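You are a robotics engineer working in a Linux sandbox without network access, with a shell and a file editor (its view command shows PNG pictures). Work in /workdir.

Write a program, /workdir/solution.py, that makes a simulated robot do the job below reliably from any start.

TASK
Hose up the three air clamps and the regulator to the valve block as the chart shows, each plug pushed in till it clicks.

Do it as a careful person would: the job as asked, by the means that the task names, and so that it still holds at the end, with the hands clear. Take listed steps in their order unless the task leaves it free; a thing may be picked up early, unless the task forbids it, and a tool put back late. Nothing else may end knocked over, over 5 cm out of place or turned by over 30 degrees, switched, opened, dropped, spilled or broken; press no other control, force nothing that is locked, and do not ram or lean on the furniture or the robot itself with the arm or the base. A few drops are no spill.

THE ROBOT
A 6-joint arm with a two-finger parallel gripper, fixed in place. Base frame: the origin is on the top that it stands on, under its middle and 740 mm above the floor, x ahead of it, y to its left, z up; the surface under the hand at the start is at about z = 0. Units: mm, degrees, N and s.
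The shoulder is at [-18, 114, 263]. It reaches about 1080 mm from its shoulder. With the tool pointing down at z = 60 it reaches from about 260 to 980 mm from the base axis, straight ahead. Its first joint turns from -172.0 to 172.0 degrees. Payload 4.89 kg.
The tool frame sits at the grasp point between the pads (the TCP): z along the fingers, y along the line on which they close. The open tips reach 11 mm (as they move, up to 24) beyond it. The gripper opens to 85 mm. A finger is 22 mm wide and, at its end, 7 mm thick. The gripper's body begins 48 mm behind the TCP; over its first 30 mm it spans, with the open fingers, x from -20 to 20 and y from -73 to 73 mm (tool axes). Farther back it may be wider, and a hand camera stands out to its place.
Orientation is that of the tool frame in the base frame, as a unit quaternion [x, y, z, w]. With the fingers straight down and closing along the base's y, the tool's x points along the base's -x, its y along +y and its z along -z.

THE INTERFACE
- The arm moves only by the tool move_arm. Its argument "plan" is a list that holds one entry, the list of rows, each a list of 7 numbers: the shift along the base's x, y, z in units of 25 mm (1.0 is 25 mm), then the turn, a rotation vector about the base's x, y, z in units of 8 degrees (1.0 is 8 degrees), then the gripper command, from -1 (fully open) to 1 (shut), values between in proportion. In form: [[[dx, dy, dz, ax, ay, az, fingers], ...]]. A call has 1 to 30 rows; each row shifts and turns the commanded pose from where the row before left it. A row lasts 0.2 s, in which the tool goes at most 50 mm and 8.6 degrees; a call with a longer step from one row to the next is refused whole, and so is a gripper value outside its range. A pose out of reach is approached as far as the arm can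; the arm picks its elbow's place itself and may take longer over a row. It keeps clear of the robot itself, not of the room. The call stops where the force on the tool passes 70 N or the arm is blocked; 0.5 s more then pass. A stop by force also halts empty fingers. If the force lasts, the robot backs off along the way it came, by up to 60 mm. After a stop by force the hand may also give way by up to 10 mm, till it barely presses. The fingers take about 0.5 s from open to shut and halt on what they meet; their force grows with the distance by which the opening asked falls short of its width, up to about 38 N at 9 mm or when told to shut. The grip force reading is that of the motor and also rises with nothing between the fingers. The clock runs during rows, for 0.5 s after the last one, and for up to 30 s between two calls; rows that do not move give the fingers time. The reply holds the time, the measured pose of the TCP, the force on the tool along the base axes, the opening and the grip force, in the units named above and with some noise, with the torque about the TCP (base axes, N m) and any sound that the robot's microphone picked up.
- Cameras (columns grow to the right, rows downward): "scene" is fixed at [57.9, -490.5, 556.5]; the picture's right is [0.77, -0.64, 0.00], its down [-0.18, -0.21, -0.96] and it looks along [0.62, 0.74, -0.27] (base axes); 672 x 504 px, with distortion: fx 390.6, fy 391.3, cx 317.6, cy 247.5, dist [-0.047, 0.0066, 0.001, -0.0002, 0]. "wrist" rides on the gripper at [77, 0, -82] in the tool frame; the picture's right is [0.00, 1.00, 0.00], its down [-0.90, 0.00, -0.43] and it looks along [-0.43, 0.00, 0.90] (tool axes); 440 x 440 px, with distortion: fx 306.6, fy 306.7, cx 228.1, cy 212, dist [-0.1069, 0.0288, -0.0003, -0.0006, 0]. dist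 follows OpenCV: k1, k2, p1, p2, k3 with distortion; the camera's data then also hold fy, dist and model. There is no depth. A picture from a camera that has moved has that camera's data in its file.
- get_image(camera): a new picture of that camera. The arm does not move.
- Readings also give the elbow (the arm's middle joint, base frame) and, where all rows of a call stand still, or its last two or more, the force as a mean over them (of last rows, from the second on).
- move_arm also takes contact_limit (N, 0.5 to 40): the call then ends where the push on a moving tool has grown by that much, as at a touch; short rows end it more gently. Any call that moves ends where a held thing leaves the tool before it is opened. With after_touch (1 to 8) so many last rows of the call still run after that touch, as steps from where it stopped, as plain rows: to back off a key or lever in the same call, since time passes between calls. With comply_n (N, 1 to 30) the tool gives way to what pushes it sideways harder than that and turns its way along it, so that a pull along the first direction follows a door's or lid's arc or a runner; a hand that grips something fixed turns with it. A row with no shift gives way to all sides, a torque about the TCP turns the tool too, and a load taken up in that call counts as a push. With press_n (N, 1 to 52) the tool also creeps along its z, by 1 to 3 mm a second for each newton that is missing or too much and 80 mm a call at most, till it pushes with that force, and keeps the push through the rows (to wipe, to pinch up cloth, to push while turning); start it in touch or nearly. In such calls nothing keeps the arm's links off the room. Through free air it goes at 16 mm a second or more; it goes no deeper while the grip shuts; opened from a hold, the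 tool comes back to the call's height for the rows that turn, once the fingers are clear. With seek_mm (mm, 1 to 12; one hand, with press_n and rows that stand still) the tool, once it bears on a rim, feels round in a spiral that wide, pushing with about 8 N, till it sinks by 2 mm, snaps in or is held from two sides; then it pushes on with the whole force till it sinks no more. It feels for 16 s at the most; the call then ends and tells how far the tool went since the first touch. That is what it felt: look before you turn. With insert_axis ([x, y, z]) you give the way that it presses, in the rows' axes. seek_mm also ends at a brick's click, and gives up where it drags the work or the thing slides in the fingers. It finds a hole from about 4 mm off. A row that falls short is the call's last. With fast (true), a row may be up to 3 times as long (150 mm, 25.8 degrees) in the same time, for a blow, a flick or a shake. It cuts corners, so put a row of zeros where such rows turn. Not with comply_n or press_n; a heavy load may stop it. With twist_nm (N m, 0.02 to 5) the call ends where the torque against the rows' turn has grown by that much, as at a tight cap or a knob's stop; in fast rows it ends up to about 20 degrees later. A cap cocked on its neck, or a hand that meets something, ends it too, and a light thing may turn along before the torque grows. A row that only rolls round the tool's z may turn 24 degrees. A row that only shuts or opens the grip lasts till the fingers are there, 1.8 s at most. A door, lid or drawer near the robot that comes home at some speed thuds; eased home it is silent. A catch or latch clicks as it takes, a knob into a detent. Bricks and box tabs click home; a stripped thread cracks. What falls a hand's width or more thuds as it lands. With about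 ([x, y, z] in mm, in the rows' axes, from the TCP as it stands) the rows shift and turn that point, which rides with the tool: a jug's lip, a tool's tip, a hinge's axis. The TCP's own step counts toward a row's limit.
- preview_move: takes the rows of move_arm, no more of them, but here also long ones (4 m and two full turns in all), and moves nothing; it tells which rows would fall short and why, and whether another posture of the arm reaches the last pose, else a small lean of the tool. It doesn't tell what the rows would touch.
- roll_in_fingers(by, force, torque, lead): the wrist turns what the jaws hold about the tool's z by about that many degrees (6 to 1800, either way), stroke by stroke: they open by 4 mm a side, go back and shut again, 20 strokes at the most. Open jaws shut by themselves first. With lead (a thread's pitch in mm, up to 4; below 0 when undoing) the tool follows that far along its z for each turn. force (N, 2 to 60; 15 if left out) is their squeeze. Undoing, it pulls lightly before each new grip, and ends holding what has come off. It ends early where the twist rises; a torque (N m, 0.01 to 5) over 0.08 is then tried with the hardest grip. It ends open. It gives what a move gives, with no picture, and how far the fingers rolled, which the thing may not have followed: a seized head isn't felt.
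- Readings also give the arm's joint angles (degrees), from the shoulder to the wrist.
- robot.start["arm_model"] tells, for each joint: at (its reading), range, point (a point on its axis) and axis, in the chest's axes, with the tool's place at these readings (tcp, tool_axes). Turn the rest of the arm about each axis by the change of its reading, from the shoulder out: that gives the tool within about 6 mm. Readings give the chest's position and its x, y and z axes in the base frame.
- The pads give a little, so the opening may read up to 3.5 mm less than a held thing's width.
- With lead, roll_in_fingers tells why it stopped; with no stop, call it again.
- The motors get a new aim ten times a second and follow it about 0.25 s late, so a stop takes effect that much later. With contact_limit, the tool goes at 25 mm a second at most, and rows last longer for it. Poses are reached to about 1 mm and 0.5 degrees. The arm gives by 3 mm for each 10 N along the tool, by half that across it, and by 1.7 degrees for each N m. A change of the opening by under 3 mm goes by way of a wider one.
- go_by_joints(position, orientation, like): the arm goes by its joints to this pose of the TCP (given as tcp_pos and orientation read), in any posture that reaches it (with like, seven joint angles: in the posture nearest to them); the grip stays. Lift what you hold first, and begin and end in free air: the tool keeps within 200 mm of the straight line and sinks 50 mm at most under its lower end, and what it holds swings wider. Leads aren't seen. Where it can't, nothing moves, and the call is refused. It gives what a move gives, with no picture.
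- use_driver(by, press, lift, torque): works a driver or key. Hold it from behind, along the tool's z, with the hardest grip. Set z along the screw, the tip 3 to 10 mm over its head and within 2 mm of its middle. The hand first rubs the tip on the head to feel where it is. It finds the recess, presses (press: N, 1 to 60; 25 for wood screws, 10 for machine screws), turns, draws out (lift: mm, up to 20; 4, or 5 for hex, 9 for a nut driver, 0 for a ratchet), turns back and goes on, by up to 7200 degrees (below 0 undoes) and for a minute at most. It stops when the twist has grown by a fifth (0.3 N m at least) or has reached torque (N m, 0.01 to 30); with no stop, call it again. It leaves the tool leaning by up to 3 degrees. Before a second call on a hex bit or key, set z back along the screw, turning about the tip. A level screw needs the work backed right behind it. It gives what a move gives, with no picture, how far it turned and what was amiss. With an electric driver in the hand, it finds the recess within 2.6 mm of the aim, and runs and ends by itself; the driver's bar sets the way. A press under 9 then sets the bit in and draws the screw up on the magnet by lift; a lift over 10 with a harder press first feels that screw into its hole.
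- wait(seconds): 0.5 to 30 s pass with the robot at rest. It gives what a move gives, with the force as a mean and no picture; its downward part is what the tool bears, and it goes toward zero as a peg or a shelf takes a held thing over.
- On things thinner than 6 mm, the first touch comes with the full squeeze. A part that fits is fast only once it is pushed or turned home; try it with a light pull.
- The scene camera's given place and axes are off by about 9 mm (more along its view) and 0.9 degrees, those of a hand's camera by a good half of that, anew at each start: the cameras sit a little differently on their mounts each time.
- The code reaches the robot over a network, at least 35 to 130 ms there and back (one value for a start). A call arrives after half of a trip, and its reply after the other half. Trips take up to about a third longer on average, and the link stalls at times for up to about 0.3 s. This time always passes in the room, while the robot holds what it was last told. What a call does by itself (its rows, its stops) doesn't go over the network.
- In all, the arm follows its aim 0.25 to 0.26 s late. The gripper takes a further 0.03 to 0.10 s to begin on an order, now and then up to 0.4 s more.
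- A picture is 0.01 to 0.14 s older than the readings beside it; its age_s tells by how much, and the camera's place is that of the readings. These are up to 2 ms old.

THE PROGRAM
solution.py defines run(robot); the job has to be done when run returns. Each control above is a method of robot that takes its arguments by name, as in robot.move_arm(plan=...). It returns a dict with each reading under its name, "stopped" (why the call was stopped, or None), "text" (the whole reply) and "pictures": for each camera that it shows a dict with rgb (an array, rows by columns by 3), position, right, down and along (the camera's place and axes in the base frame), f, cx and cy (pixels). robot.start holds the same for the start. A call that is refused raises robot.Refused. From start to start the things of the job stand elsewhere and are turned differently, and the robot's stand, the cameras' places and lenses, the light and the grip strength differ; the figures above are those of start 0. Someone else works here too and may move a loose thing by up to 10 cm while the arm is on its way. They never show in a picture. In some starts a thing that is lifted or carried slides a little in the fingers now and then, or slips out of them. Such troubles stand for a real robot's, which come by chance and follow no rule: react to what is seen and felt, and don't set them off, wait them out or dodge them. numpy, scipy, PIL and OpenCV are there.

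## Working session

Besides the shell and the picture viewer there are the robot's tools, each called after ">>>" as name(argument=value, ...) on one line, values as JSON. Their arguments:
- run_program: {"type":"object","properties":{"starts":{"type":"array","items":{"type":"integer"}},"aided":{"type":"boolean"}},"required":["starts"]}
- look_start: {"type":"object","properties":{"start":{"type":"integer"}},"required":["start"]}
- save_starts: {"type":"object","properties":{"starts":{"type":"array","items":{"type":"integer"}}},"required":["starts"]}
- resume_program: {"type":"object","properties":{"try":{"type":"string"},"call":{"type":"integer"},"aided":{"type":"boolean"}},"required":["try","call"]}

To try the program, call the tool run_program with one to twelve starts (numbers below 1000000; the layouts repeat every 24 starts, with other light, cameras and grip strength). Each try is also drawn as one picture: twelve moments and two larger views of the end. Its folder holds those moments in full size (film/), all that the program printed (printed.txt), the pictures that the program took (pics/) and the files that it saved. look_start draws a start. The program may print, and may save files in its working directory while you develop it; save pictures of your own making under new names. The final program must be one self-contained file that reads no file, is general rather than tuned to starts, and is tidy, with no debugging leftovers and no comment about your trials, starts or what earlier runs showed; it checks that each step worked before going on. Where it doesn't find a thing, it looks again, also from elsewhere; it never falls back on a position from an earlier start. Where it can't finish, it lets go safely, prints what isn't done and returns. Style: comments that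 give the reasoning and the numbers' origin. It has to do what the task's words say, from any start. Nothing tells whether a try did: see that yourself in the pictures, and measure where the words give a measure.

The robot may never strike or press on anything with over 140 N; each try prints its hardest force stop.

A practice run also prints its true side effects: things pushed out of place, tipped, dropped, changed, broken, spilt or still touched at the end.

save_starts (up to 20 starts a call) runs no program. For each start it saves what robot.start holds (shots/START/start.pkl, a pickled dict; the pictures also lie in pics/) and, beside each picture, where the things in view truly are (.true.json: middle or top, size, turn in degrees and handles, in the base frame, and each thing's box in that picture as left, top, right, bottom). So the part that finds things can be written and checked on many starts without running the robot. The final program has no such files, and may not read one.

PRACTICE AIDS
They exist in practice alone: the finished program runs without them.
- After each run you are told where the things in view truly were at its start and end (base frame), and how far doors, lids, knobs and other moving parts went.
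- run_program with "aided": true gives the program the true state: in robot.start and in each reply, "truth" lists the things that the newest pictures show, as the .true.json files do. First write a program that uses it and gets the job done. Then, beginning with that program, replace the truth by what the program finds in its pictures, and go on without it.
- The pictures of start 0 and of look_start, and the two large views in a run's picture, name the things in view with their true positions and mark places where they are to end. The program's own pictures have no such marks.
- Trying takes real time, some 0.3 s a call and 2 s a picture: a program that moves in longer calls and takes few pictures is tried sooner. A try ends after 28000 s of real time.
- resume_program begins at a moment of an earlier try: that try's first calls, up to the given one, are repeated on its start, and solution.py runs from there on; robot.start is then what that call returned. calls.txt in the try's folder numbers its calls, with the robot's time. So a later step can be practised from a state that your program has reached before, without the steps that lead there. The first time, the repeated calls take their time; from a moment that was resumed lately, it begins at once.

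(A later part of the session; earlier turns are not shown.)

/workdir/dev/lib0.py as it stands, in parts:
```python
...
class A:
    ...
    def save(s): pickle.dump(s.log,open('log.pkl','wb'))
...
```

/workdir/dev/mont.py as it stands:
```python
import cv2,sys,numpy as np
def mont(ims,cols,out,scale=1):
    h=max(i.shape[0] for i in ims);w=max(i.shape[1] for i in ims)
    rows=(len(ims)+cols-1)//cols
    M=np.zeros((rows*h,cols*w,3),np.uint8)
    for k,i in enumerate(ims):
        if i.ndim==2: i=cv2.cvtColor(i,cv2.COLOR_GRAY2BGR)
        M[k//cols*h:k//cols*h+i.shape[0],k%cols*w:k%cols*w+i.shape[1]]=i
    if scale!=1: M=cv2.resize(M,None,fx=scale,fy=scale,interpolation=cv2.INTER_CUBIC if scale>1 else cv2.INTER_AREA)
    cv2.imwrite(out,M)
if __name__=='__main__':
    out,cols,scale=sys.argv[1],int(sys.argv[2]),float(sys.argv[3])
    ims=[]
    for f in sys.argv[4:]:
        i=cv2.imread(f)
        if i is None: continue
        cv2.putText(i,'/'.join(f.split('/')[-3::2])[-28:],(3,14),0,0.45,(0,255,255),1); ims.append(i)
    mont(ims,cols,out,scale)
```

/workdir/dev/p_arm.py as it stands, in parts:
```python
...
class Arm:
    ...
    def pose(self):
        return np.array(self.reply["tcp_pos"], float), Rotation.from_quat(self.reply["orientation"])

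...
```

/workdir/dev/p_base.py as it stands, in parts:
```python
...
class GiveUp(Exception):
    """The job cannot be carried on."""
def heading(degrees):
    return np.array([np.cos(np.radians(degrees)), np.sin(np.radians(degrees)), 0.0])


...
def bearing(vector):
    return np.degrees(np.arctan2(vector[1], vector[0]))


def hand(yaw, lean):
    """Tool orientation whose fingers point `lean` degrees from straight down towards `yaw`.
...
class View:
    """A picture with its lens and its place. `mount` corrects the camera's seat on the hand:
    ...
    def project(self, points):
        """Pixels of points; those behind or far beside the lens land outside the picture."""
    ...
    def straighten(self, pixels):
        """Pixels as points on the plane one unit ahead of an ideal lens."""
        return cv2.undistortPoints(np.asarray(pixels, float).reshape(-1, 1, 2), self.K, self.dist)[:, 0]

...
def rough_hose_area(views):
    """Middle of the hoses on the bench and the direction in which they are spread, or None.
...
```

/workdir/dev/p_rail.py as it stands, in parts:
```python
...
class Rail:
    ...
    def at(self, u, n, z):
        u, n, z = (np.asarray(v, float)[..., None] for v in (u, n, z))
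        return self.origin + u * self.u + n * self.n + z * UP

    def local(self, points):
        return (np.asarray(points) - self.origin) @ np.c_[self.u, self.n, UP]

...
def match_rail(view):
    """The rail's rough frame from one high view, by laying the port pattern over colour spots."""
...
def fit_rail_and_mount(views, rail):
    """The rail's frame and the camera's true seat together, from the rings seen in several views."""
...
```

View /workdir/dev/m1.png

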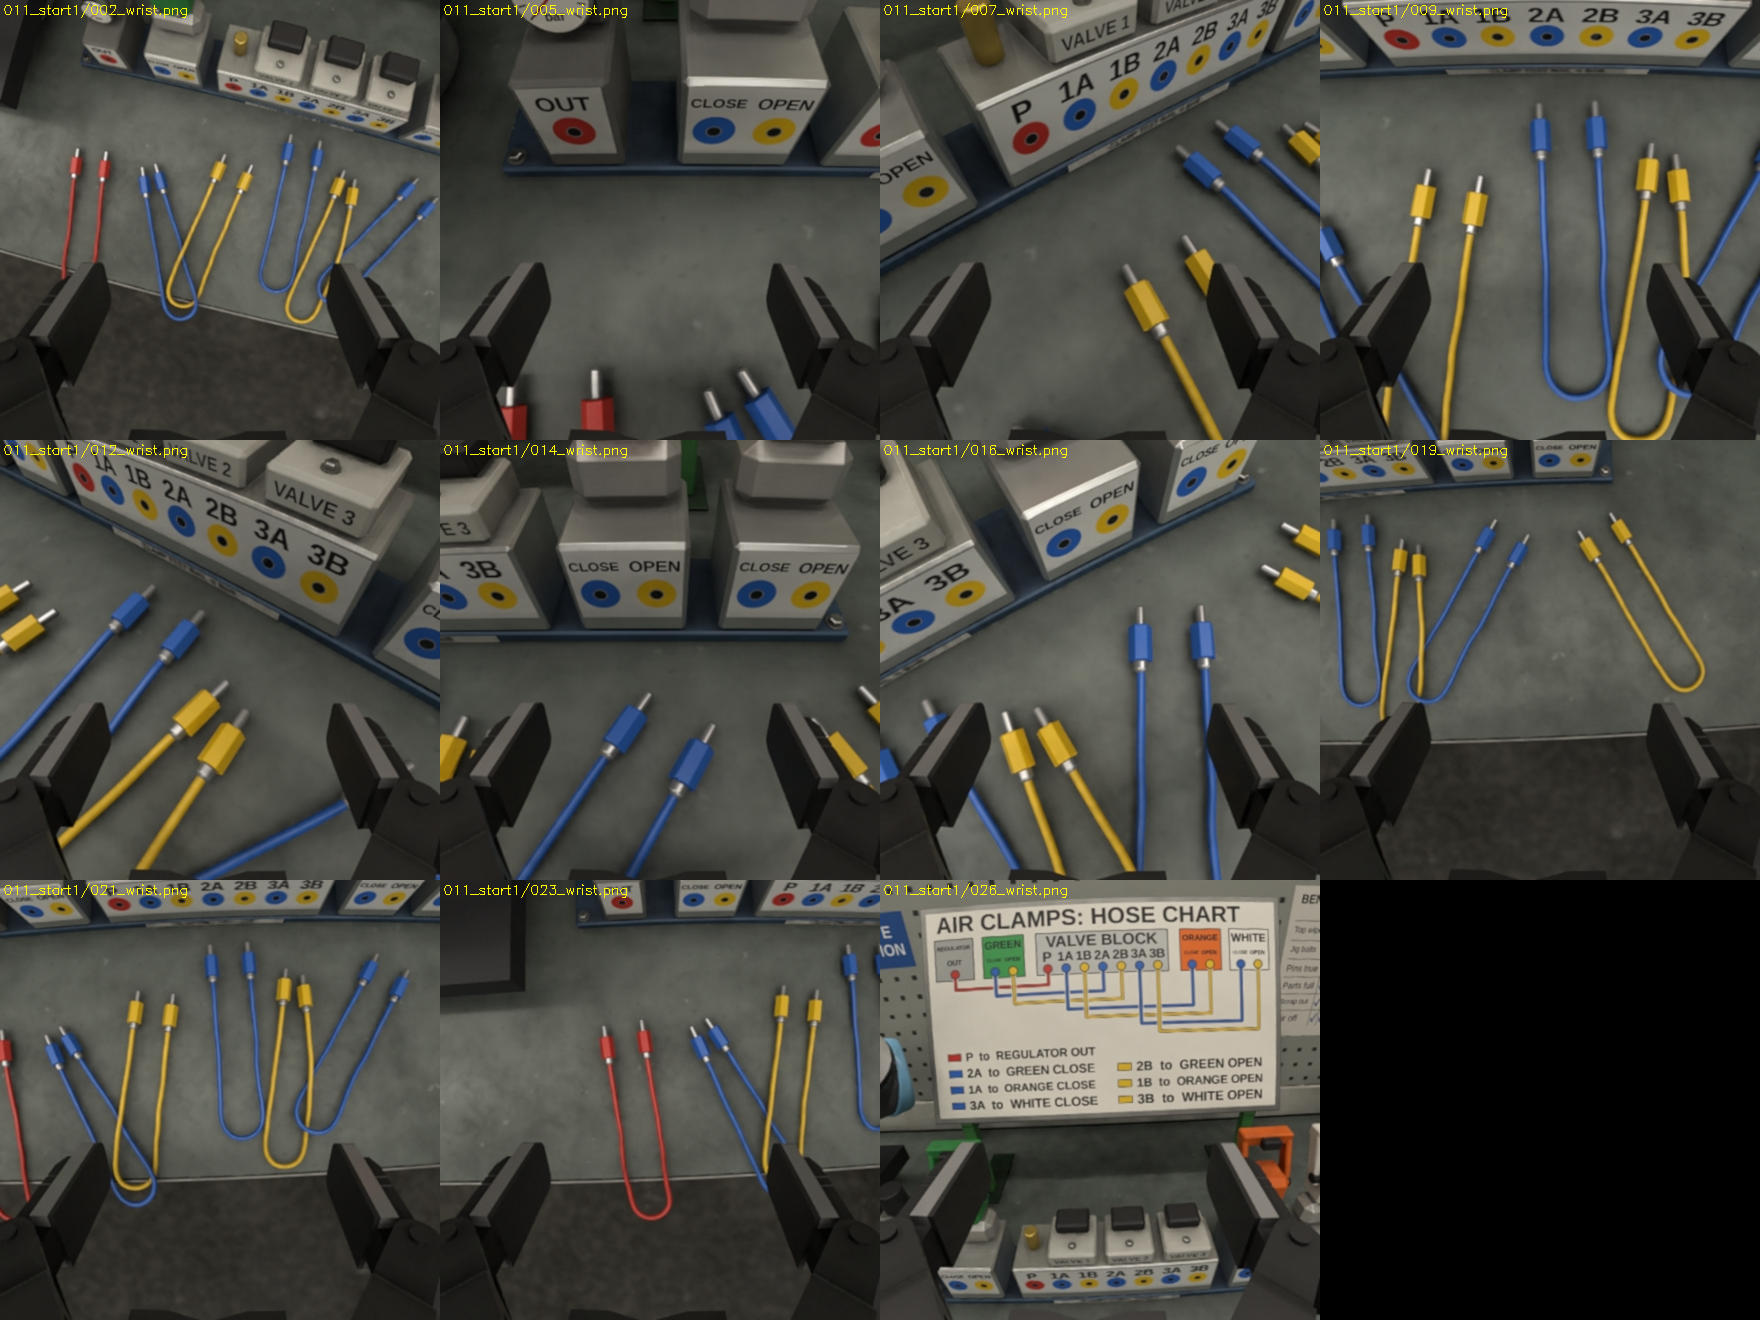

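```bash
cd /workdir; cat runs/011_start0/calls.txt | cut -c1-220; ls runs/011_start0/film; python3 dev/mont.py dev/m1.png 2 1.3 runs/011_start0/film/0{3,4,5,6}_*.png
```

```text
1 2.7 s move_arm
2 2.8 s get_image
3 5.4 s move_arm
4 5.5 s get_image
5 7.2 s move_arm
6 7.3 s get_image
7 9.2 s move_arm
8 9.3 s get_image
9 11.5 s move_arm
10 11.6 s get_image
11 12.4 s move_arm
12 12.5 s get_image
13 14.8 s move_arm
14 14.9 s get_image
15 19.7 s move_arm
16 19.8 s get_image
17 21.9 s move_arm
18 22.0 s get_image
19 24.0 s move_arm
20 24.0 s get_image
21 26.5 s move_arm
22 26.5 s get_image
23 26.6 s preview_move
24 26.6 s preview_move
25 26.7 s preview_move
00_0s.png
01_0s.png
02_5s.png
03_5s.png
04_12s.png
05_12s.png
06_20s.png
07_20s.png
08_26s.png
09_26s.png
10_27s.png
11_27s.png
```

View /workdir/dev/m1.png

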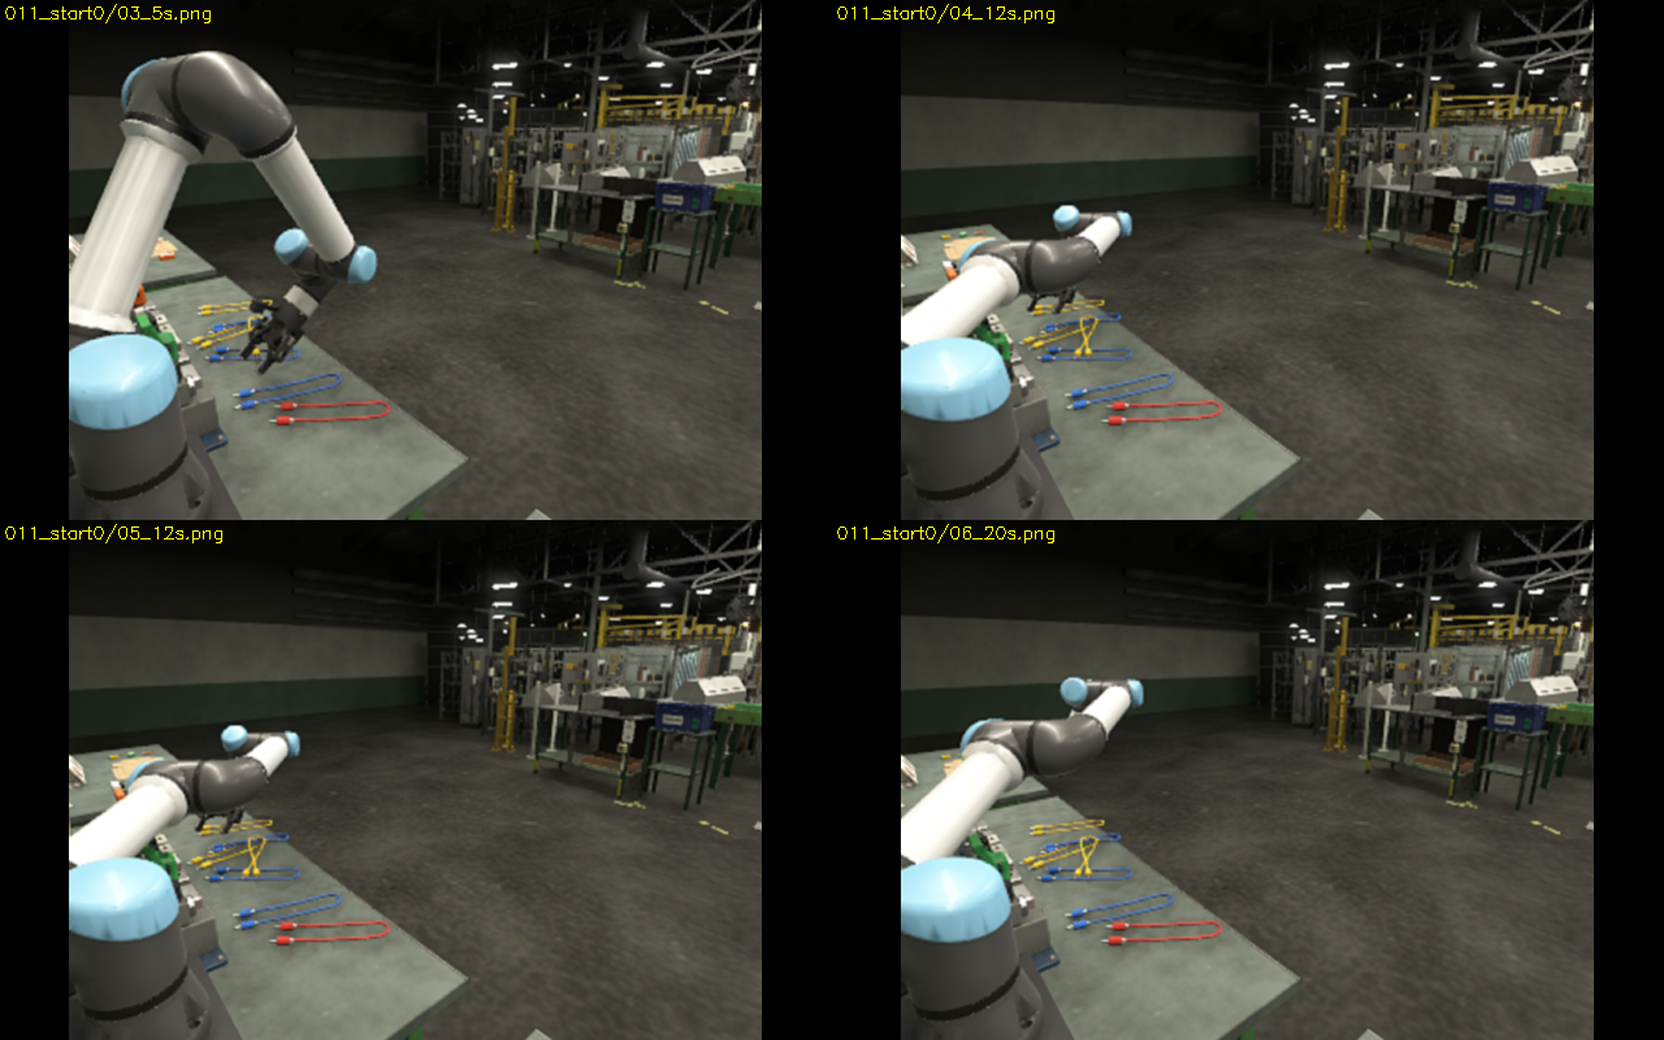

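```bash
cd /workdir; cat runs/011_start0/printed.txt | cut -c1-250 | tail -8; cat > dev/p_kin.py <<'EOF'
from p_base import *  #DEV


class Kinematics:
    """The arm's joints for a tool pose, to tell in advance how far it has to stretch."""

    def __init__(self, start):
        model = start["arm_model"]
        self.real = [i for i, axis in enumerate(model["axis"]) if np.any(axis)]
        self.rest, self.range, self.points, self.axes = (
            np.array(model[key], float)[self.real] for key in ("at", "range", "point", "axis"))
        chest = np.array(start["chest position"], float)
        self.points += chest
        self.tcp, self.tool = model["tcp"] + chest, np.array(model["tool_axes"], float).T

    def chain(self, joints):
        """Points on the joints' axes, the axes, and the tool's place and axes."""
        turn, shift, points, axes = np.eye(3), np.zeros(3), [], []
        for point, axis, angle in zip(self.points, self.axes, np.radians(joints - self.rest)):
            points.append(turn @ point + shift)
            axes.append(turn @ axis)
            step = cv2.Rodrigues(axes[-1] * angle)[0]
            turn, shift = step @ turn, step @ (shift - points[-1]) + points[-1]
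        return np.array(points), np.array(axes), turn @ self.tcp + shift, turn @ self.tool

    def solve(self, pose, joints):
        """Joints for the pose in the posture of the given ones, or None (damped Newton steps)."""
        wanted = pose[1].as_matrix()
        for _ in range(60):
            points, axes, tcp, tool = self.chain(joints)
            miss = np.r_[(pose[0] - tcp) / 300, cv2.Rodrigues(wanted @ tool.T)[0].ravel()]
            if np.linalg.norm(miss) < 1e-3:
                return joints
            jacobian = np.c_[np.cross(axes, tcp - points) / 300, axes].T
            step = np.degrees(jacobian.T @ np.linalg.solve(jacobian @ jacobian.T + 2e-3 * np.eye(6), miss))
            joints = np.clip(joints + step / max(1, abs(step).max() / 20), *self.range.T)
        return None
EOF
cat > dev/kin.py <<'EOF'
import sys,pickle,time; sys.path.insert(0,'/workdir/dev')
from p_rail import *
from p_kin import *
np.set_printoptions(precision=0,suppress=True,linewidth=200)
for s in (0,1,3,17,22):
    d=pickle.load(open(f'shots/{s}/start.pkl','rb')); L=pickle.load(open(f'runs/011_start{s}/log.pkl','rb'))
    K=Kinematics(d); rail=L['rail']; print(s, rail.values, K.points[0], d['chest position'], rail.local(K.points[0]))
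    q0=K.solve((rail.at(100,-150,100),hand(rail.yaw,30)),K.rest); print(' q0',q0)
    for u in (-187,216,321,421):
      for lean,roll in ((45,0),(35,0),(45,-15),(45,-30)):
        t=time.time()
        q=K.solve((rail.at(u,-55,68),Rotation.from_rotvec(rail.n*roll,degrees=True)*hand(rail.yaw,lean)),q0)
        if s in (0,1,17): print('  ',u,lean,roll,q, None if q is None else rail.local(K.chain(q)[0][2]), round(time.time()-t,3))
EOF
python3 dev/kin.py
```

```text
joints allow a turn about the tool's z of: [160.0, -180.0]
chest position: [-0.2, 0.1, 262.9]
chest axes: [[1.0, 0.0001, 0.0], [-0.0001, 1.0, 0.0], [0.0, 0.0, 1.0]]
hardest press of base, trunk or arm so far: 67 N
stops so far: 2
{'stopped': None, 'text': 'would fall short: row 1 (row 1: joint 3 at its end (1 is at the shoulder); short by 124.0 mm and 9.0 degrees; no clear posture reaches the last pose from here)', 'would fall short': 'row 1 (row 1: joint 3 at its end (1 is a
{'stopped': None, 'text': 'every row is in reach', 'every row is in reach': '', 'pictures': {}}
{'stopped': None, 'text': 'every row is in reach', 'every row is in reach': '', 'pictures': {}}
0 [211. 442.  -1. 180.] [ 60.   0. 263.] [-0.2, -0.0, 262.9] [-442.  151.  264.]
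 q0 [ 41.  40.  88. 104.  71.  37.]
   -187 45 0 [ 17.  24. 127. 107.  78.  12.] [-385.  -13.  652.] 0.004
   -187 35 0 [ 18.  19. 133. 118.  80.  15.] [-392.   23.  666.] 0.004
   -187 45 -15 [ 11.  23. 131. 110.  72.  -3.] [-403.  -11.  655.] 0.004
   -187 45 -30 [  5.  24. 133. 110.  65. -18.] [-419.  -21.  652.] 0.004
   216 45 0 [50. 53. 72. 92. 57. 40.] [-176.  -63.  518.] 0.003
   216 35 0 [ 52.  50.  77. 103.  63.  46.] [-183.  -43.  539.] 0.003
   216 45 -15 [ 48.  50.  82. 105.  50.  32.] [-197.  -62.  538.] 0.003
   216 45 -30 [ 45.  48.  90. 116.  41.  23.] [-211.  -67.  546.] 0.003
   321 45 0 [55. 66. 45. 82. 55. 45.] [-120.  -68.  434.] 0.004
   321 35 0 [56. 62. 52. 93. 61. 51.] [-125.  -50.  463.] 0.003
   321 45 -15 [53. 61. 60. 98. 48. 38.] [-142.  -67.  472.] 0.003
   321 45 -30 [ 51.  58.  70. 113.  39.  31.] [-157.  -71.  488.] 0.003
   421 45 0 None None 0.038
   421 35 0 None None 0.036
   421 45 -15 [57. 78. 26. 84. 46. 43.] [-91. -71. 355.] 0.004
   421 45 -30 [ 55.  71.  45. 105.  39.  37.] [-108.  -72.  403.] 0.004
1 [ 442. -111.   -1.   90.] [ 60.   0. 263.] [-0.0, -0.0, 263.0] [-382.  111.  264.]
 q0 [-51.  32. 102. 110.  72.  35.]
   -187 45 0 [-80.  18. 138. 111.  83.   7.] [-352.  -20.  667.] 0.004
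   -187 35 0 [-79.  12. 143. 121.  84.   9.] [-358.   24.  679.] 0.004
   -187 45 -15 [-87.  18. 141. 113.  77.  -9.] [-368.  -17.  669.] 0.004
   -187 45 -30 [-94.  19. 142. 112.  73. -25.] [-385.  -29.  665.] 0.004
   216 45 0 [-41.  45.  88. 100.  58.  39.] [-147.  -81.  562.] 0.003
   216 35 0 [-39.  42.  92. 111.  63.  46.] [-155.  -61.  579.] 0.003
   216 45 -15 [-43.  43.  96. 112.  50.  30.] [-167.  -82.  576.] 0.003
   216 45 -30 [-46.  42. 104. 122.  42.  21.] [-179.  -89.  579.] 0.003
   321 45 0 [-36.  56.  67.  93.  55.  45.] [-91. -88. 502.] 0.003
   321 35 0 [-34.  52.  72. 103.  61.  51.] [-97. -69. 523.] 0.003
   321 45 -15 [-38.  52.  78. 107.  48.  37.] [-111.  -88.  525.] 0.003
   321 45 -30 [-40.  51.  87. 121.  40.  30.] [-124.  -94.  533.] 0.003
   421 45 0 [-32.  70.  38.  81.  53.  49.] [-38. -93. 409.] 0.004
   421 35 0 [-30.  66.  45.  92.  60.  55.] [-42. -75. 439.] 0.004
   421 45 -15 [-33.  63.  55. 100.  46.  43.] [-60. -92. 454.] 0.004
   421 45 -30 [-35.  61.  67. 117.  39.  37.] [-74. -95. 472.] 0.004
3 [210. 442.  -0. 180.] [ 60.   0. 263.] [0.2, 0.1, 263.0] [-442.  149.  263.]
 q0 [ 41.  40.  88. 104.  71.  37.]
17 [442. -61.  -2.  90.] [ 60.   0. 263.] [-0.3, 0.1, 263.0] [-382.   61.  265.]
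 q0 [-48.  30. 107. 114.  70.  38.]
   -187 45 0 [-78.  15. 144. 115.  82.   8.] [-354.  -45.  675.] 0.004
   -187 35 0 [-77.   8. 150. 123.  83.  11.] [-362.    4.  685.] 0.004
   -187 45 -15 [-87.  14. 148. 116.  77.  -8.] [-369.  -41.  677.] 0.004
   -187 45 -30 [-95.  16. 150. 116.  73. -26.] [-385.  -56.  673.] 0.005
   216 45 0 [-37.  43.  93. 105.  56.  43.] [-145. -110.  573.] 0.003
   216 35 0 [-35.  40.  96. 115.  62.  50.] [-153.  -91.  589.] 0.003
   216 45 -15 [-40.  41. 101. 118.  49.  35.] [-163. -112.  585.] 0.003
   216 45 -30 [-42.  41. 108. 130.  40.  26.] [-173. -121.  586.] 0.003
   321 45 0 [-32.  54.  72.  98.  53.  48.] [ -89. -116.  517.] 0.003
   321 35 0 [-30.  51.  76. 107.  60.  55.] [-95. -98. 535.] 0.003
   321 45 -15 [-34.  50.  83. 113.  47.  41.] [-108. -117.  536.] 0.003
   321 45 -30 [-36.  49.  91. 129.  39.  35.] [-118. -124.  541.] 0.003
   421 45 0 [-29.  67.  46.  87.  52.  52.] [ -37. -120.  433.] 0.004
   421 35 0 [-27.  63.  51.  97.  59.  58.] [ -41. -103.  457.] 0.004
   421 45 -15 [-30.  61.  61. 106.  45.  47.] [ -57. -120.  470.] 0.004
   421 45 -30 [-32.  59.  72. 124.  38.  42.] [ -69. -125.  483.] 0.004
22 [442. -61.  -1.  90.] [ 60.   0. 263.] [-0.0, 0.1, 262.9] [-382.   60.  264.]
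 q0 [-48.  29. 107. 114.  70.  38.]
```

```bash
cd /workdir; cat runs/011_start28/calls.txt; cat runs/011_start28/printed.txt | tail -5; python3 dev/mont.py dev/m1.png 3 1 runs/011_start28/pics/*.png runs/011_start28/film/00*.png runs/011_start28/film/11*.png; cat runs/011_start28/pics/002_wrist.json; python3 - <<'EOF'
import pickle,glob,sys
sys.path.insert(0,'/workdir/dev')
from p_base import *
np.set_printoptions(precision=0,suppress=True,linewidth=200)
for s in list(range(4))+list(range(5,24))+[28]:
    d=pickle.load(open(f'/workdir/shots/{s}/start.pkl','rb'))
    m,sp=rough_hose_area([View(p) for p in d['pictures'].values()])
    print(s,np.array(d['tcp_pos']),np.array(d['joint angles']),m,round(sp), np.array(d['pictures']['scene']['position']))
EOF
```

```text
1 2.6 s move_arm
2 2.7 s get_image
  File "solution.py", line 12, in run
    v=arm.look(); rail=match_rail(v); print(rail.values)
                                            ^^^^^^^^^^^
AttributeError: 'NoneType' object has no attribute 'values'
{"position": [-70.4, 374.2, 621.2], "right": [0.0023, 1.0, 0.0041], "down": [0.9054, -0.0039, 0.4245], "along": [0.4245, 0.0028, -0.9054], "f": 306.6, "cx": 228.1, "cy": 212.0, "fy": 306.7, "dist": [-0.1069, 0.0288, -0.0003, -0.0006, 0], "model": "radial", "age_s": 0.042}0 [410. 403. 341.] [ 35.   5.   0. 100. 105.  90.  35.] [404. 678.   0.] 71 [  58. -490.  556.]
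1 [567. -21. 340.] [-18.   2.   0. 104. 106.  90. -18.] [ 600. -249.    0.] 14 [ 224. -493.  550.]
2 [458. -36. 322.] [-25. -14.   0. 120. 107.  90. -25.] [ 680. -279.    0.] 4 [  59. -500.  711.]
3 [-31. 387. 395.] [ 84. -16.   0. 111.  95.  90.  84.] [437. 658.   0.] 67 [ 395. -490.  554.]
5 [186. 436. 410.] [ 57.  -8.   0. 102.  95.  90.  57.] [407. 578.   0.] 98 [ 217. -640.  713.]
6 [ 254. -518.  332.] [-84.   8.   0.  98. 106.  90. -84.] [ 709. -303.    0.] -5 [ 400. -642.  710.]
7 [ 36. 469. 309.] [ 76.  -2.   0. 113. 110.  90.  76.] [401. 600.   0.] 81 [ 56. 648. 709.]
8 [488. 397. 341.] [ 30.  12.   0.  92. 104.  90.  30.] [420. 477.   0.] 103 [ 226. -490.  555.]
9 [282. 485. 418.] [51.  3.  0. 90. 94. 90. 51.] [311. 575.   0.] 93 [ 218. -638.  558.]
10 [ 611. -156.  362.] [-29.  10.   0.  92. 101.  90. -29.] [ 658. -215.    0.] 0 [  52. -641.  711.]
11 [ 422. -204.  361.] [-48. -12.   0. 113. 101.  90. -48.] [ 624. -201.    0.] 7 [  56. -492.  552.]
12 [125. 457. 418.] [ 65.  -7.   0. 100.  94.  90.  65.] [357. 598.   0.] 80 [ 402. -489.  714.]
13 [ 499. -121.  358.] [-32.  -6.   0. 109. 102.  90. -32.] [ 799. -287.    0.] -12 [ 403. -641.  552.]
14 [308. 431. 349.] [ 44.   0.   0. 104. 104.  90.  44.] [414. 571.   0.] 100 [  47. -640.  552.]
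15 [403. 391. 369.] [ 34.   2.   0.  99. 101.  90.  34.] [414. 638.   0.] 85 [ 222. -488.  718.]
16 [448. 166. 392.] [  4. -12.   0. 108.  97.  90.   5.] [318. 535.   0.] 101 [ 403. -639.  555.]
17 [490. -46. 416.] [-24. -11.   0. 104.  93.  90. -24.] [ 654. -188.    0.] -2 [  56. -640.  554.]
18 [455.  46. 334.] [-13. -14.   0. 119. 104.  90. -13.] [ 689. -239.    0.] -1 [ 224. -641.  552.]
19 [ 406. -349.  409.] [-61.  -2.   0.  98.  95.  90. -61.] [ 805. -251.    0.] -24 [  57. -642.  553.]
20 [375.  98. 372.] [ -7. -26.   0. 121.  94.  90.  -7.] [ 714. -270.    0.] 8 [ 224. -494.  710.]
21 [548.  56. 407.] [-9. -2.  0. 98. 96. 90. -9.] [ 671. -313.    0.] 2 [  58. -494.  552.]
22 [ 391. -293.  310.] [-59.  -6.   0. 116. 110.  90. -59.] [ 629. -224.    0.] -1 [ 400. -642.  550.]
23 [472. 168. 328.] [  5.  -7.   0. 114. 107.  90.   5.] [284. 601.   0.] 72 [ 402. -639.  554.]
28 [-96. 376. 498.] [ 93. -14.   0.  94.  80.  90.  93.] [369. 498.   0.] 78 [ 397. -490.  713.]
```

View /workdir/dev/m1.png

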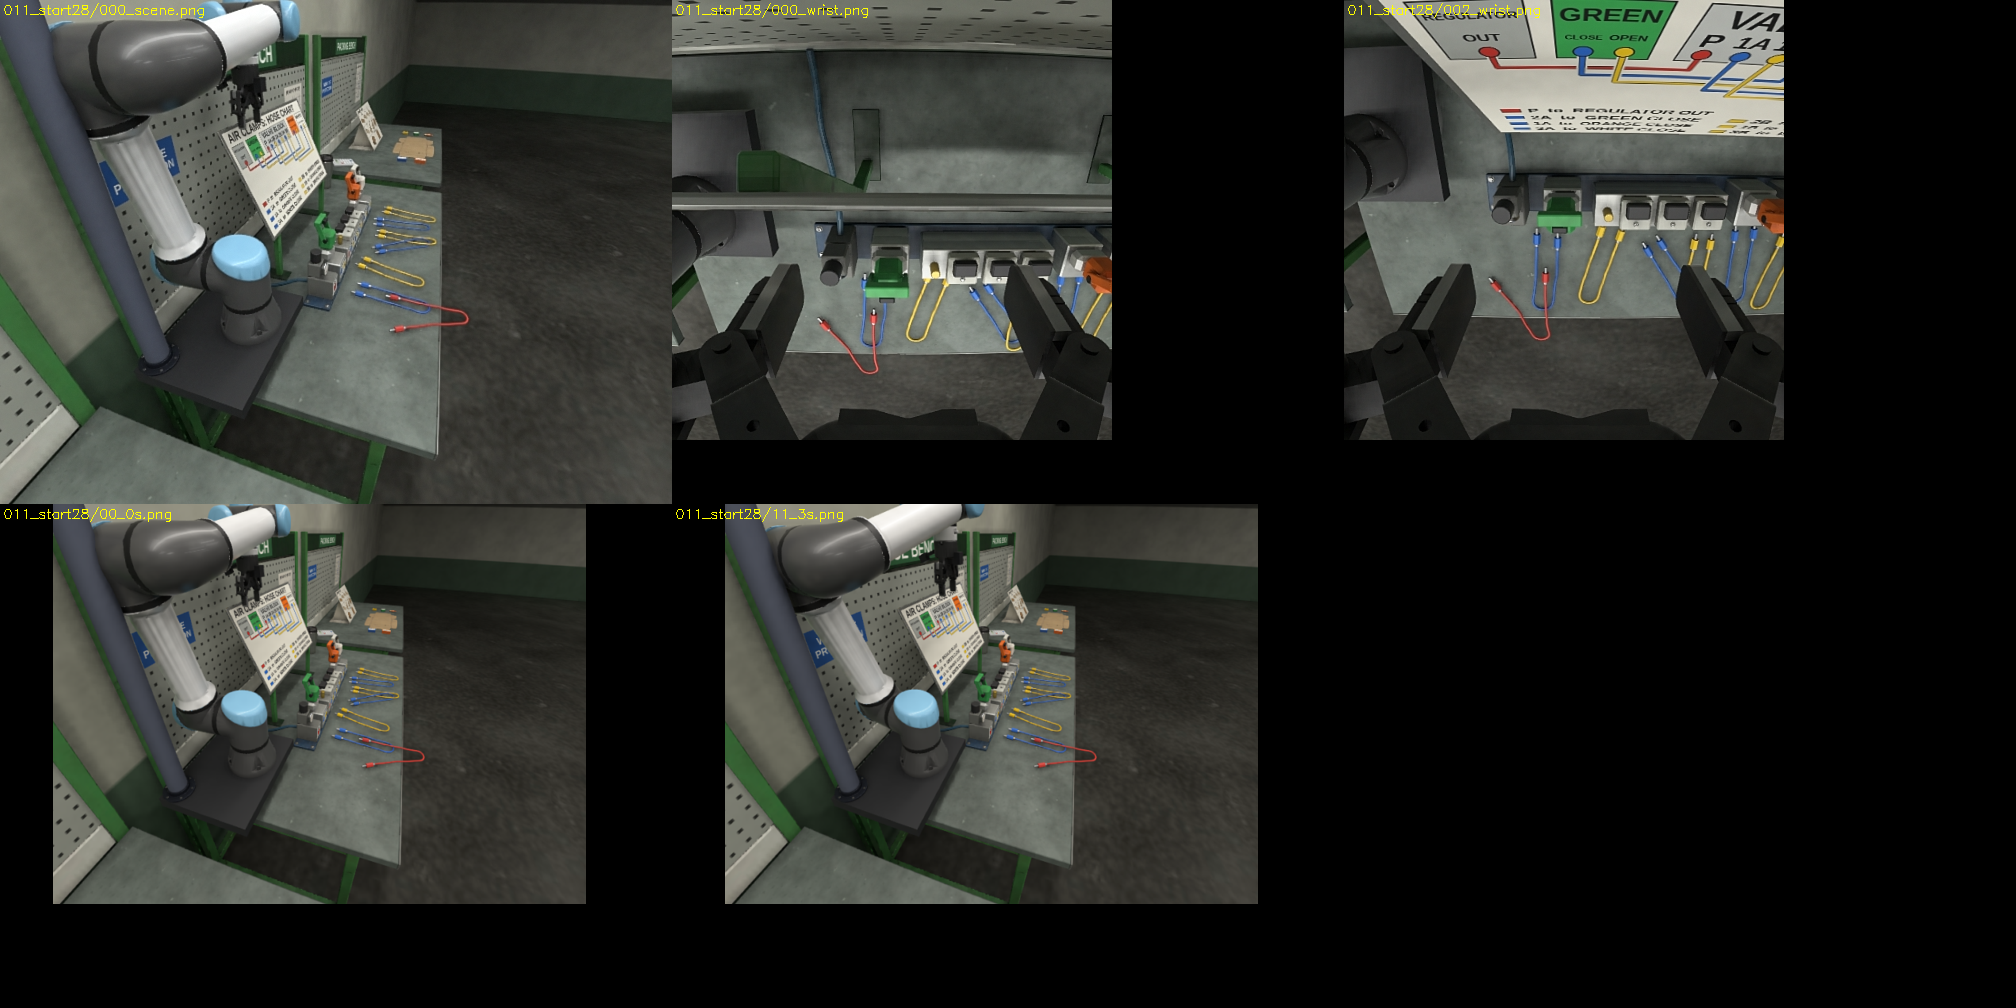

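```bash
cd /workdir; cat > dev/tri.py <<'EOF'
import sys,json; sys.path.insert(0,'/workdir/dev')
from p_rail import *
from PIL import Image
np.set_printoptions(precision=1,suppress=True,linewidth=200)
def load(path,mount=(0,)*6):
    d=json.load(open(path[:-4]+'.json')); d['rgb']=np.array(Image.open(path).convert('RGB')); return View(d,mount)
def ray(v,px):
    f=v.straighten([px])[0]; r=v.axes@np.r_[f,1]; return v.at,r/np.linalg.norm(r)
def tri(*obs):
    A=np.zeros((3,3));b=np.zeros(3)
    for v,px in obs:
        o,r=ray(v,px); M=np.eye(3)-np.outer(r,r); A+=M; b+=M@o
    p=np.linalg.solve(A,b); return p,[np.round(v.project(p)-px,1) for v,px in obs]
EOF
python3 - <<'EOF'
import sys; sys.path.insert(0,'/workdir/dev')
from tri import *
S=load('runs/011_start28/pics/000_scene.png'); W0=load('runs/011_start28/pics/000_wrist.png'); W2=load('runs/011_start28/pics/002_wrist.png')
print('bottom-left',tri((S,(273,240)),(W2,(1470-1344,131))))
print('OUT dot',tri((S,(240,158)),(W2,(1488-1344,52))))
o,r=ray(S,(222,128)); 
for t in range(850,1000,20):
    p=o+t*r; print(p, W0.project(p))
print('green top',tri((S,(327,214)),(W0,(908-672,292)),(W2,(1579-1344,222))))
print('knob',tri((S,(316,252)),(W0,(831-672,273)),(W2,(1501-1344,211))))
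EOF
python3 -c "
from PIL import Image
a=Image.open('/workdir/runs/011_start28/pics/000_scene.png').crop((200,80,420,340)).resize((880,1040),Image.LANCZOS); a.save('/workdir/dev/m1.png')"
```

```text
bottom-left (array([ 10. , 231.6, 182.2]), [array([-1.1,  0.1]), array([1.3, 2. ])])
OUT dot (array([-95.8, 311.5, 396.5]), [array([5. , 0.5]), array([-12.9, -20. ])])
[-74.  189.5 514.8] [-355.5  405.7]
[-85.1 205.5 510.1] [-274.5  359. ]
[-96.2 221.5 505.4] [-212.7  320. ]
[-107.3  237.5  500.8] [-163.1  285. ]
[-118.4  253.5  496.1] [-120.3  251.3]
[-129.4  269.4  491.5] [-80.1 217.3]
[-140.5  285.4  486.8] [-39.7 181.9]
[-151.6  301.4  482.2] [  2.7 145. ]
green top (array([136.4, 386.6, 213.2]), [array([ 0.2, -0.1]), array([-0.9,  0.1]), array([ 0.6, -0.6])])
knob (array([144.7, 256. , 153.5]), [array([ 0.8, -0.3]), array([-1. , -0.4]), array([ 0.2, -1. ])])
```

View /workdir/dev/m1.png

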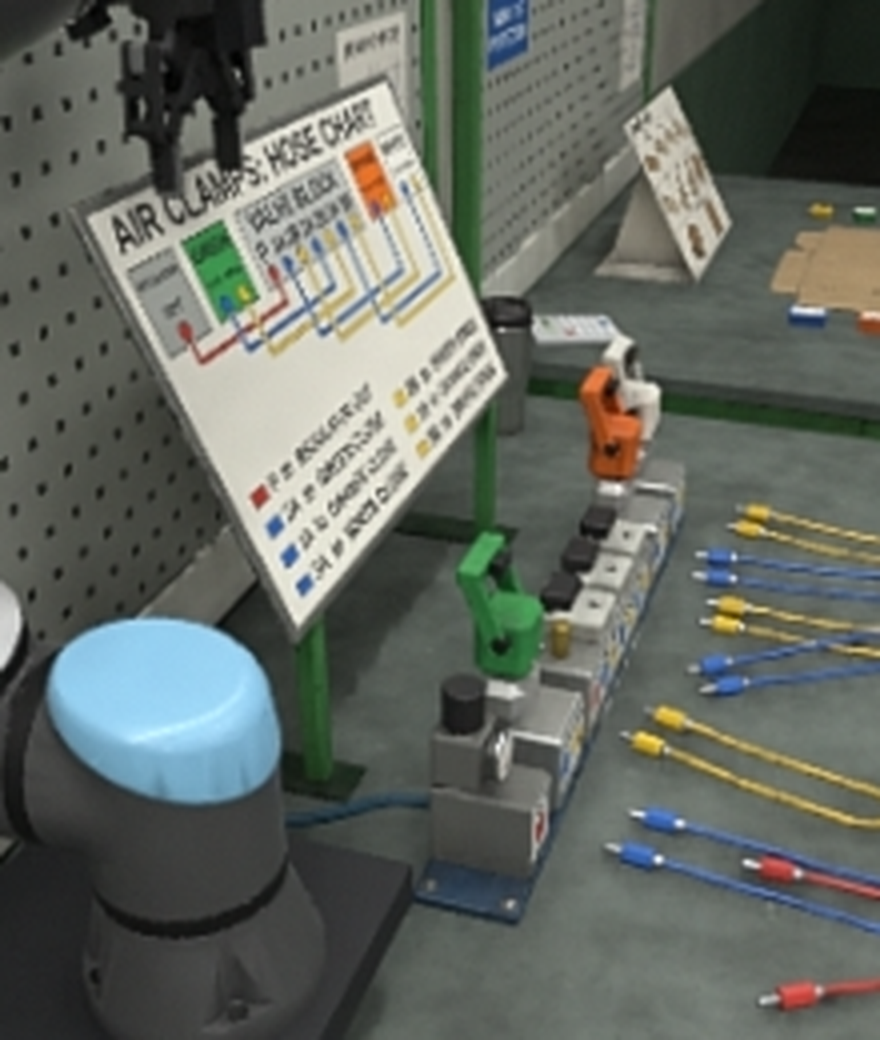

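```bash
cd /workdir; cat > dev/p_arm.py <<'EOF'
from p_kin import *  #DEV

# The camera's seat in the tool frame and its lean towards the fingers, from the robot's data sheet.
CAMERA_AT = np.array([77.0, 0.0, -82.0])
CAMERA_LEAN = 25.5


def camera_pose(eye, yaw, lean=CAMERA_LEAN):
    """Tool pose that puts the hand camera at `eye`; with the default lean it looks straight down."""
    turn = hand(yaw, lean)
    return np.asarray(eye) - turn.apply(CAMERA_AT), turn


def turned(pose, pivot, rotation_vector):
    """The pose swung about a point (degrees)."""
    turn = Rotation.from_rotvec(rotation_vector, degrees=True)
    return pivot + turn.apply(pose[0] - pivot), turn * pose[1]


class Arm:
    """Moves in absolute poses. Rows are relative to the commanded pose, so that is kept here."""

    def __init__(self, robot):
        self.robot = robot
        self.reply = robot.start
        self.kinematics = Kinematics(robot.start)
        self.aim = self.pose()
        self.grip = 1 - 2 * min(self.reply["opening"], 85) / 85
        self.mount = np.zeros(6)
        self.sounds = []

    def pose(self):
        return np.array(self.reply["tcp_pos"], float), Rotation.from_quat(self.reply["orientation"])

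    def force(self):
        return np.array(self.reply.get("mean force", self.reply["ft_force"]), float)

    def reaches(self, *poses):
        """Whether the poses leave the arm bent. A flatter upper arm would come down on the clamps,
        whose handles stand only 50 mm below the shoulder."""
        joints = np.array(self.reply["joint angles"], float)[self.kinematics.real]
        for pose in poses:
            joints = self.kinematics.solve(pose, joints)
            if joints is None or joints[1] > 74 or not 32 < joints[2] < 160 or joints[4] < 15 or abs(joints[5]) > 165:
                return False
        return True

    def send(self, rows, **options):
        """Run rows of (shift in mm, turn in degrees). Returns False if they did not all run."""
        for first in range(0, len(rows), 30):
            part = rows[first:first + 30]
            plan = [[*map(float, np.r_[np.divide(d, 25), np.divide(w, 8)]), float(self.grip)] for d, w in part]
            self.reply = self.robot.move_arm(plan=[plan], **options)
            if self.reply.get("heard"):
                self.sounds.append(str(self.reply["heard"]))
            for d, w in part:
                self.aim = self.aim[0] + d, Rotation.from_rotvec(w, degrees=True) * self.aim[1]
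            place, turn = self.pose()
            astray = np.linalg.norm(place - self.aim[0]) > 8 or (turn * self.aim[1].inv()).magnitude() > 0.06
            if self.reply["stopped"] or astray or "press_n" in options:
                if "contact_limit" not in options and "press_n" not in options:  #DEV
                    print("STOP", self.reply["stopped"], astray, place, self.aim[0].round(), self.reply["joint angles"])  #DEV
                self.aim = place, turn
                return False
        return True

    def rows_to(self, poses, step):
        rows, (p0, r0) = [], self.aim
        for p, r in poses:
            d, w = np.asarray(p) - p0, (r * r0.inv()).as_rotvec(degrees=True)
            count = int(np.ceil(max(np.linalg.norm(d) / step, np.linalg.norm(w) / min(8, step / 3), 1)))
            rows += [(d / count, w / count)] * count
            p0, r0 = np.asarray(p), r
        return rows

    def go(self, *poses, step=45, opening=None, rest=0, **options):
        """Straight lines through the poses, `step` mm a row; `rest` still rows let the arm settle."""
        if opening is not None:
            self.grip = 1 - 2 * opening / 85
        return self.send(self.rows_to(poses, step) + [(np.zeros(3), np.zeros(3))] * rest, **options)

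    def shift(self, by, **options):
        return self.go((self.aim[0] + by, self.aim[1]), **options)

    def fingers(self, opening, rows=3):
        self.go(opening=opening, rest=rows)

    def swing(self, pose):
        """Up, round the first joint and down. A straight line could fold the elbow out backwards."""
        (p0, r0), (p1, r1) = self.aim, pose
        hub = self.kinematics.points[0] * [1, 1, 0] + max(p0[2] + 30, p1[2]) * UP
        radii = [np.linalg.norm((p - hub)[:2]) for p in (p0, p1)]
        start, sweep = bearing(p0 - hub), bearing(p1 - hub) - bearing(p0 - hub)
        turn = (r1 * r0.inv()).as_rotvec()
        arc = [(hub + np.interp(t, [0, 1], radii) * heading(start + t * sweep), Rotation.from_rotvec(t * turn) * r0)
               for t in np.linspace(0, 1, 7)]
        return self.go(*arc, pose, opening=85, rest=1)

    def look(self, camera="wrist"):
        picture = self.robot.get_image(camera=camera)["pictures"][camera]
        return View(picture, self.mount) if camera == "wrist" else View(picture)
EOF
cat > dev/p_setup.py <<'EOF'
from p_rail import *  #DEV


def locate_rail(arm):
    """The rail's rough frame, from above the hoses; failing that, from all round the robot."""
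    views = [View(picture) for picture in arm.robot.start["pictures"].values()]
    for sweep in (None, None, 45, 0, -45, 70):
        area = rough_hose_area(views)
        if sweep is None and area:
            # The hoses' middle comes out too far along the bench, since far pixels cover more of it.
            middle, along = area
            pose = camera_pose(middle - 130 * heading(along) + 480 * UP, along + 90)
        else:
            pose = camera_pose(560 * heading(sweep or 0) + 480 * UP, (sweep or 0) + 130)
        for _ in range(8):
            if arm.reaches(pose):
                arm.swing(pose)
                views.append(arm.look())
                rail = match_rail(views[-1])
                if rail:
                    return rail
                break
            pose = pose[0] * [0.95, 0.95, 1], pose[1]
    raise GiveUp("the ports were not found")


def within_reach(arm, rail, pose, pivot):
    """The pose, leant sideways about the pivot just as far as the arm needs to get there, or None."""
    for roll in (0, -10, -20, -30, -40, 10, 20, 30):
        leant = turned(pose, pivot, roll * rail.n)
        if arm.reaches(leant):
            return leant
    return None


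def calibrate(arm, rail):
    """Fit the rail and the camera's seat from near views at different headings and leans."""
    views = []
    for back in (0, 25):
        for u, n, z, yaw, lean in [(-130, -110, 85, 0, 50), (-20, -120, 85, -35, 55), (90, -170, 150, 0, 30),
                                   (130, -120, 85, 35, 50), (250, -120, 110, -30, 40), (340, -110, 90, -20, 50)]:
            place = rail.at(u, n - back, z + back)
            pose = within_reach(arm, rail, (place, hand(rail.yaw + yaw, lean)), place)
            if pose and arm.go(pose, rest=1):
                views.append(arm.look())
        fit = fit_rail_and_mount(views, rail)
        if fit:
            rail, arm.mount, error = fit
            arm.cal = views; print('cal', rail.values.round(2), arm.mount.round(2), round(error, 2))  #DEV
            return rail
    raise GiveUp("the ports could not be measured")


def look_down(arm, rail, u, height=430, n=-200):
    """A view of the bench's whole depth around `u`. Looking 10 degrees backwards puts it all
    above the open fingers in the picture."""
    pose = camera_pose(rail.at(u, n, height), rail.yaw, CAMERA_LEAN - 10)
    pose = within_reach(arm, rail, pose, rail.at(u, n, 0))
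    if pose:
        arm.go(pose, opening=85, rest=1)
    return arm.look()
EOF
cat > solution.py <<'EOF'
import sys; sys.path.insert(0,'/workdir/dev')
from p_setup import *
import pickle
def run(robot):
    arm=Arm(robot); log={}
    rail=locate_rail(arm)
    rail=calibrate(arm,rail)
    log['cal']=arm.cal; log['rail']=rail; log['mount']=arm.mount
    log['survey']=[look_down(arm,rail,u) for u in (340,110,-120)]
    arm.go(camera_pose(rail.at(110,-180,470),rail.yaw,95),rest=1); log['chart']=arm.look()
    pickle.dump(log,open('log.pkl','wb'))
EOF
cat > dev/kin.py <<'EOF'
import sys,pickle,time; sys.path.insert(0,'/workdir/dev')
from p_setup import *
np.set_printoptions(precision=0,suppress=True,linewidth=200)
for s in (0,1,17):
    d=pickle.load(open(f'shots/{s}/start.pkl','rb')); L=pickle.load(open(f'runs/011_start{s}/log.pkl','rb'))
    class R: start=d
    arm=Arm(R); K=arm.kinematics; rail=L['rail']
    q=K.solve((rail.at(100,-150,100),hand(rail.yaw,30)),K.rest)
    print(s)
    for u, n, z, yaw, lean in [(-130, -110, 85, 0, 50), (-20, -120, 85, -35, 55), (90, -170, 150, 0, 30),(130, -120, 85, 35, 50), (250, -120, 110, -30, 40), (340, -110, 90, -20, 50)]:
        p=rail.at(u,n,z); pose=within_reach(arm,rail,(p,hand(rail.yaw+yaw,lean)),p); print(' cal',K.solve(pose,q))
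    for u in (420,340,110,-120,-200):
        pose = camera_pose(rail.at(u, -200, 430), rail.yaw, CAMERA_LEAN - 10); p=within_reach(arm, rail, pose, rail.at(u, -200, 0)); print(' sv',u,K.solve(p,q),rail.local(p[0]))
    print(' chart',K.solve(camera_pose(rail.at(110,-180,470),rail.yaw,95),q))
EOF
python3 dev/kin.py
```

```text
0
 cal [ 21.  32. 111.  94.  74.  14.]
 cal [ 21.  33. 115. 110.  47.  40.]
 cal [39. 37. 85. 97. 72. 35.]
 cal [48. 60. 55. 65. 80.  9.]
 cal [ 46.  47.  80. 116.  51.  72.]
 cal [50. 64. 51. 93. 44. 60.]
 sv 420 [46. 48. 46. 97. 65. 44.] [ 307. -252.  310.]
 sv 340 [46. 50. 36. 82. 72. 44.] [ 283. -252.  325.]
 sv 110 [39. 32. 64. 84. 80. 38.] [ 110. -252.  330.]
 sv -120 [21. 10. 94. 89. 85. 20.] [-120. -252.  330.]
 sv -200 [ 13.   5. 100.  89.  87.  12.] [-200. -252.  330.]
 chart [38. 54. 42. -1. 52. -4.]
1
 cal [-75.  26. 122.  99.  78.  10.]
 cal [-75.  27. 126. 111.  51.  35.]
 cal [-53.  28.  99. 102.  72.  33.]
 cal [-42.  50.  74.  75.  80.   8.]
 cal [-45.  40.  95. 122.  52.  71.]
 cal [-41.  54.  71. 102.  44.  59.]
 sv 420 [-41.  49.  38.  85.  72.  48.] [ 363. -252.  325.]
 sv 340 [-45.  37.  59.  92.  72.  43.] [ 283. -252.  325.]
 sv 110 [-53.  21.  79.  88.  81.  36.] [ 110. -252.  330.]
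 sv -120 [-74.   1. 104.  90.  86.  15.] [-120. -252.  330.]
 sv -200 [-84.  -4. 109.  89.  88.   6.] [-200. -252.  330.]
 chart [-54.  41.  64.   9.  54.  -4.]
17
 cal [-73.  22. 129. 102.  77.  11.]
 cal [-72.  25. 133. 116.  49.  37.]
 cal [-50.  25. 105. 106.  71.  36.]
 cal [-39.  47.  80.  78.  78.  10.]
 cal [-42.  38. 100. 128.  51.  75.]
 cal [-38.  52.  77. 109.  43.  63.]
 sv 420 [-38.  44.  47.  90.  72.  50.] [ 363. -252.  325.]
 sv 340 [-37.  48.  38.  76.  78.  52.] [ 340. -252.  330.]
 sv 110 [-50.  17.  85.  91.  80.  39.] [ 110. -252.  330.]
 sv -120 [-72.  -5. 109.  90.  85.  17.] [-120. -252.  330.]
 sv -200 [-83. -11. 114.  88.  88.   7.] [-200. -252.  330.]
 chart [-51.  37.  72.  12.  51.  -4.]
```

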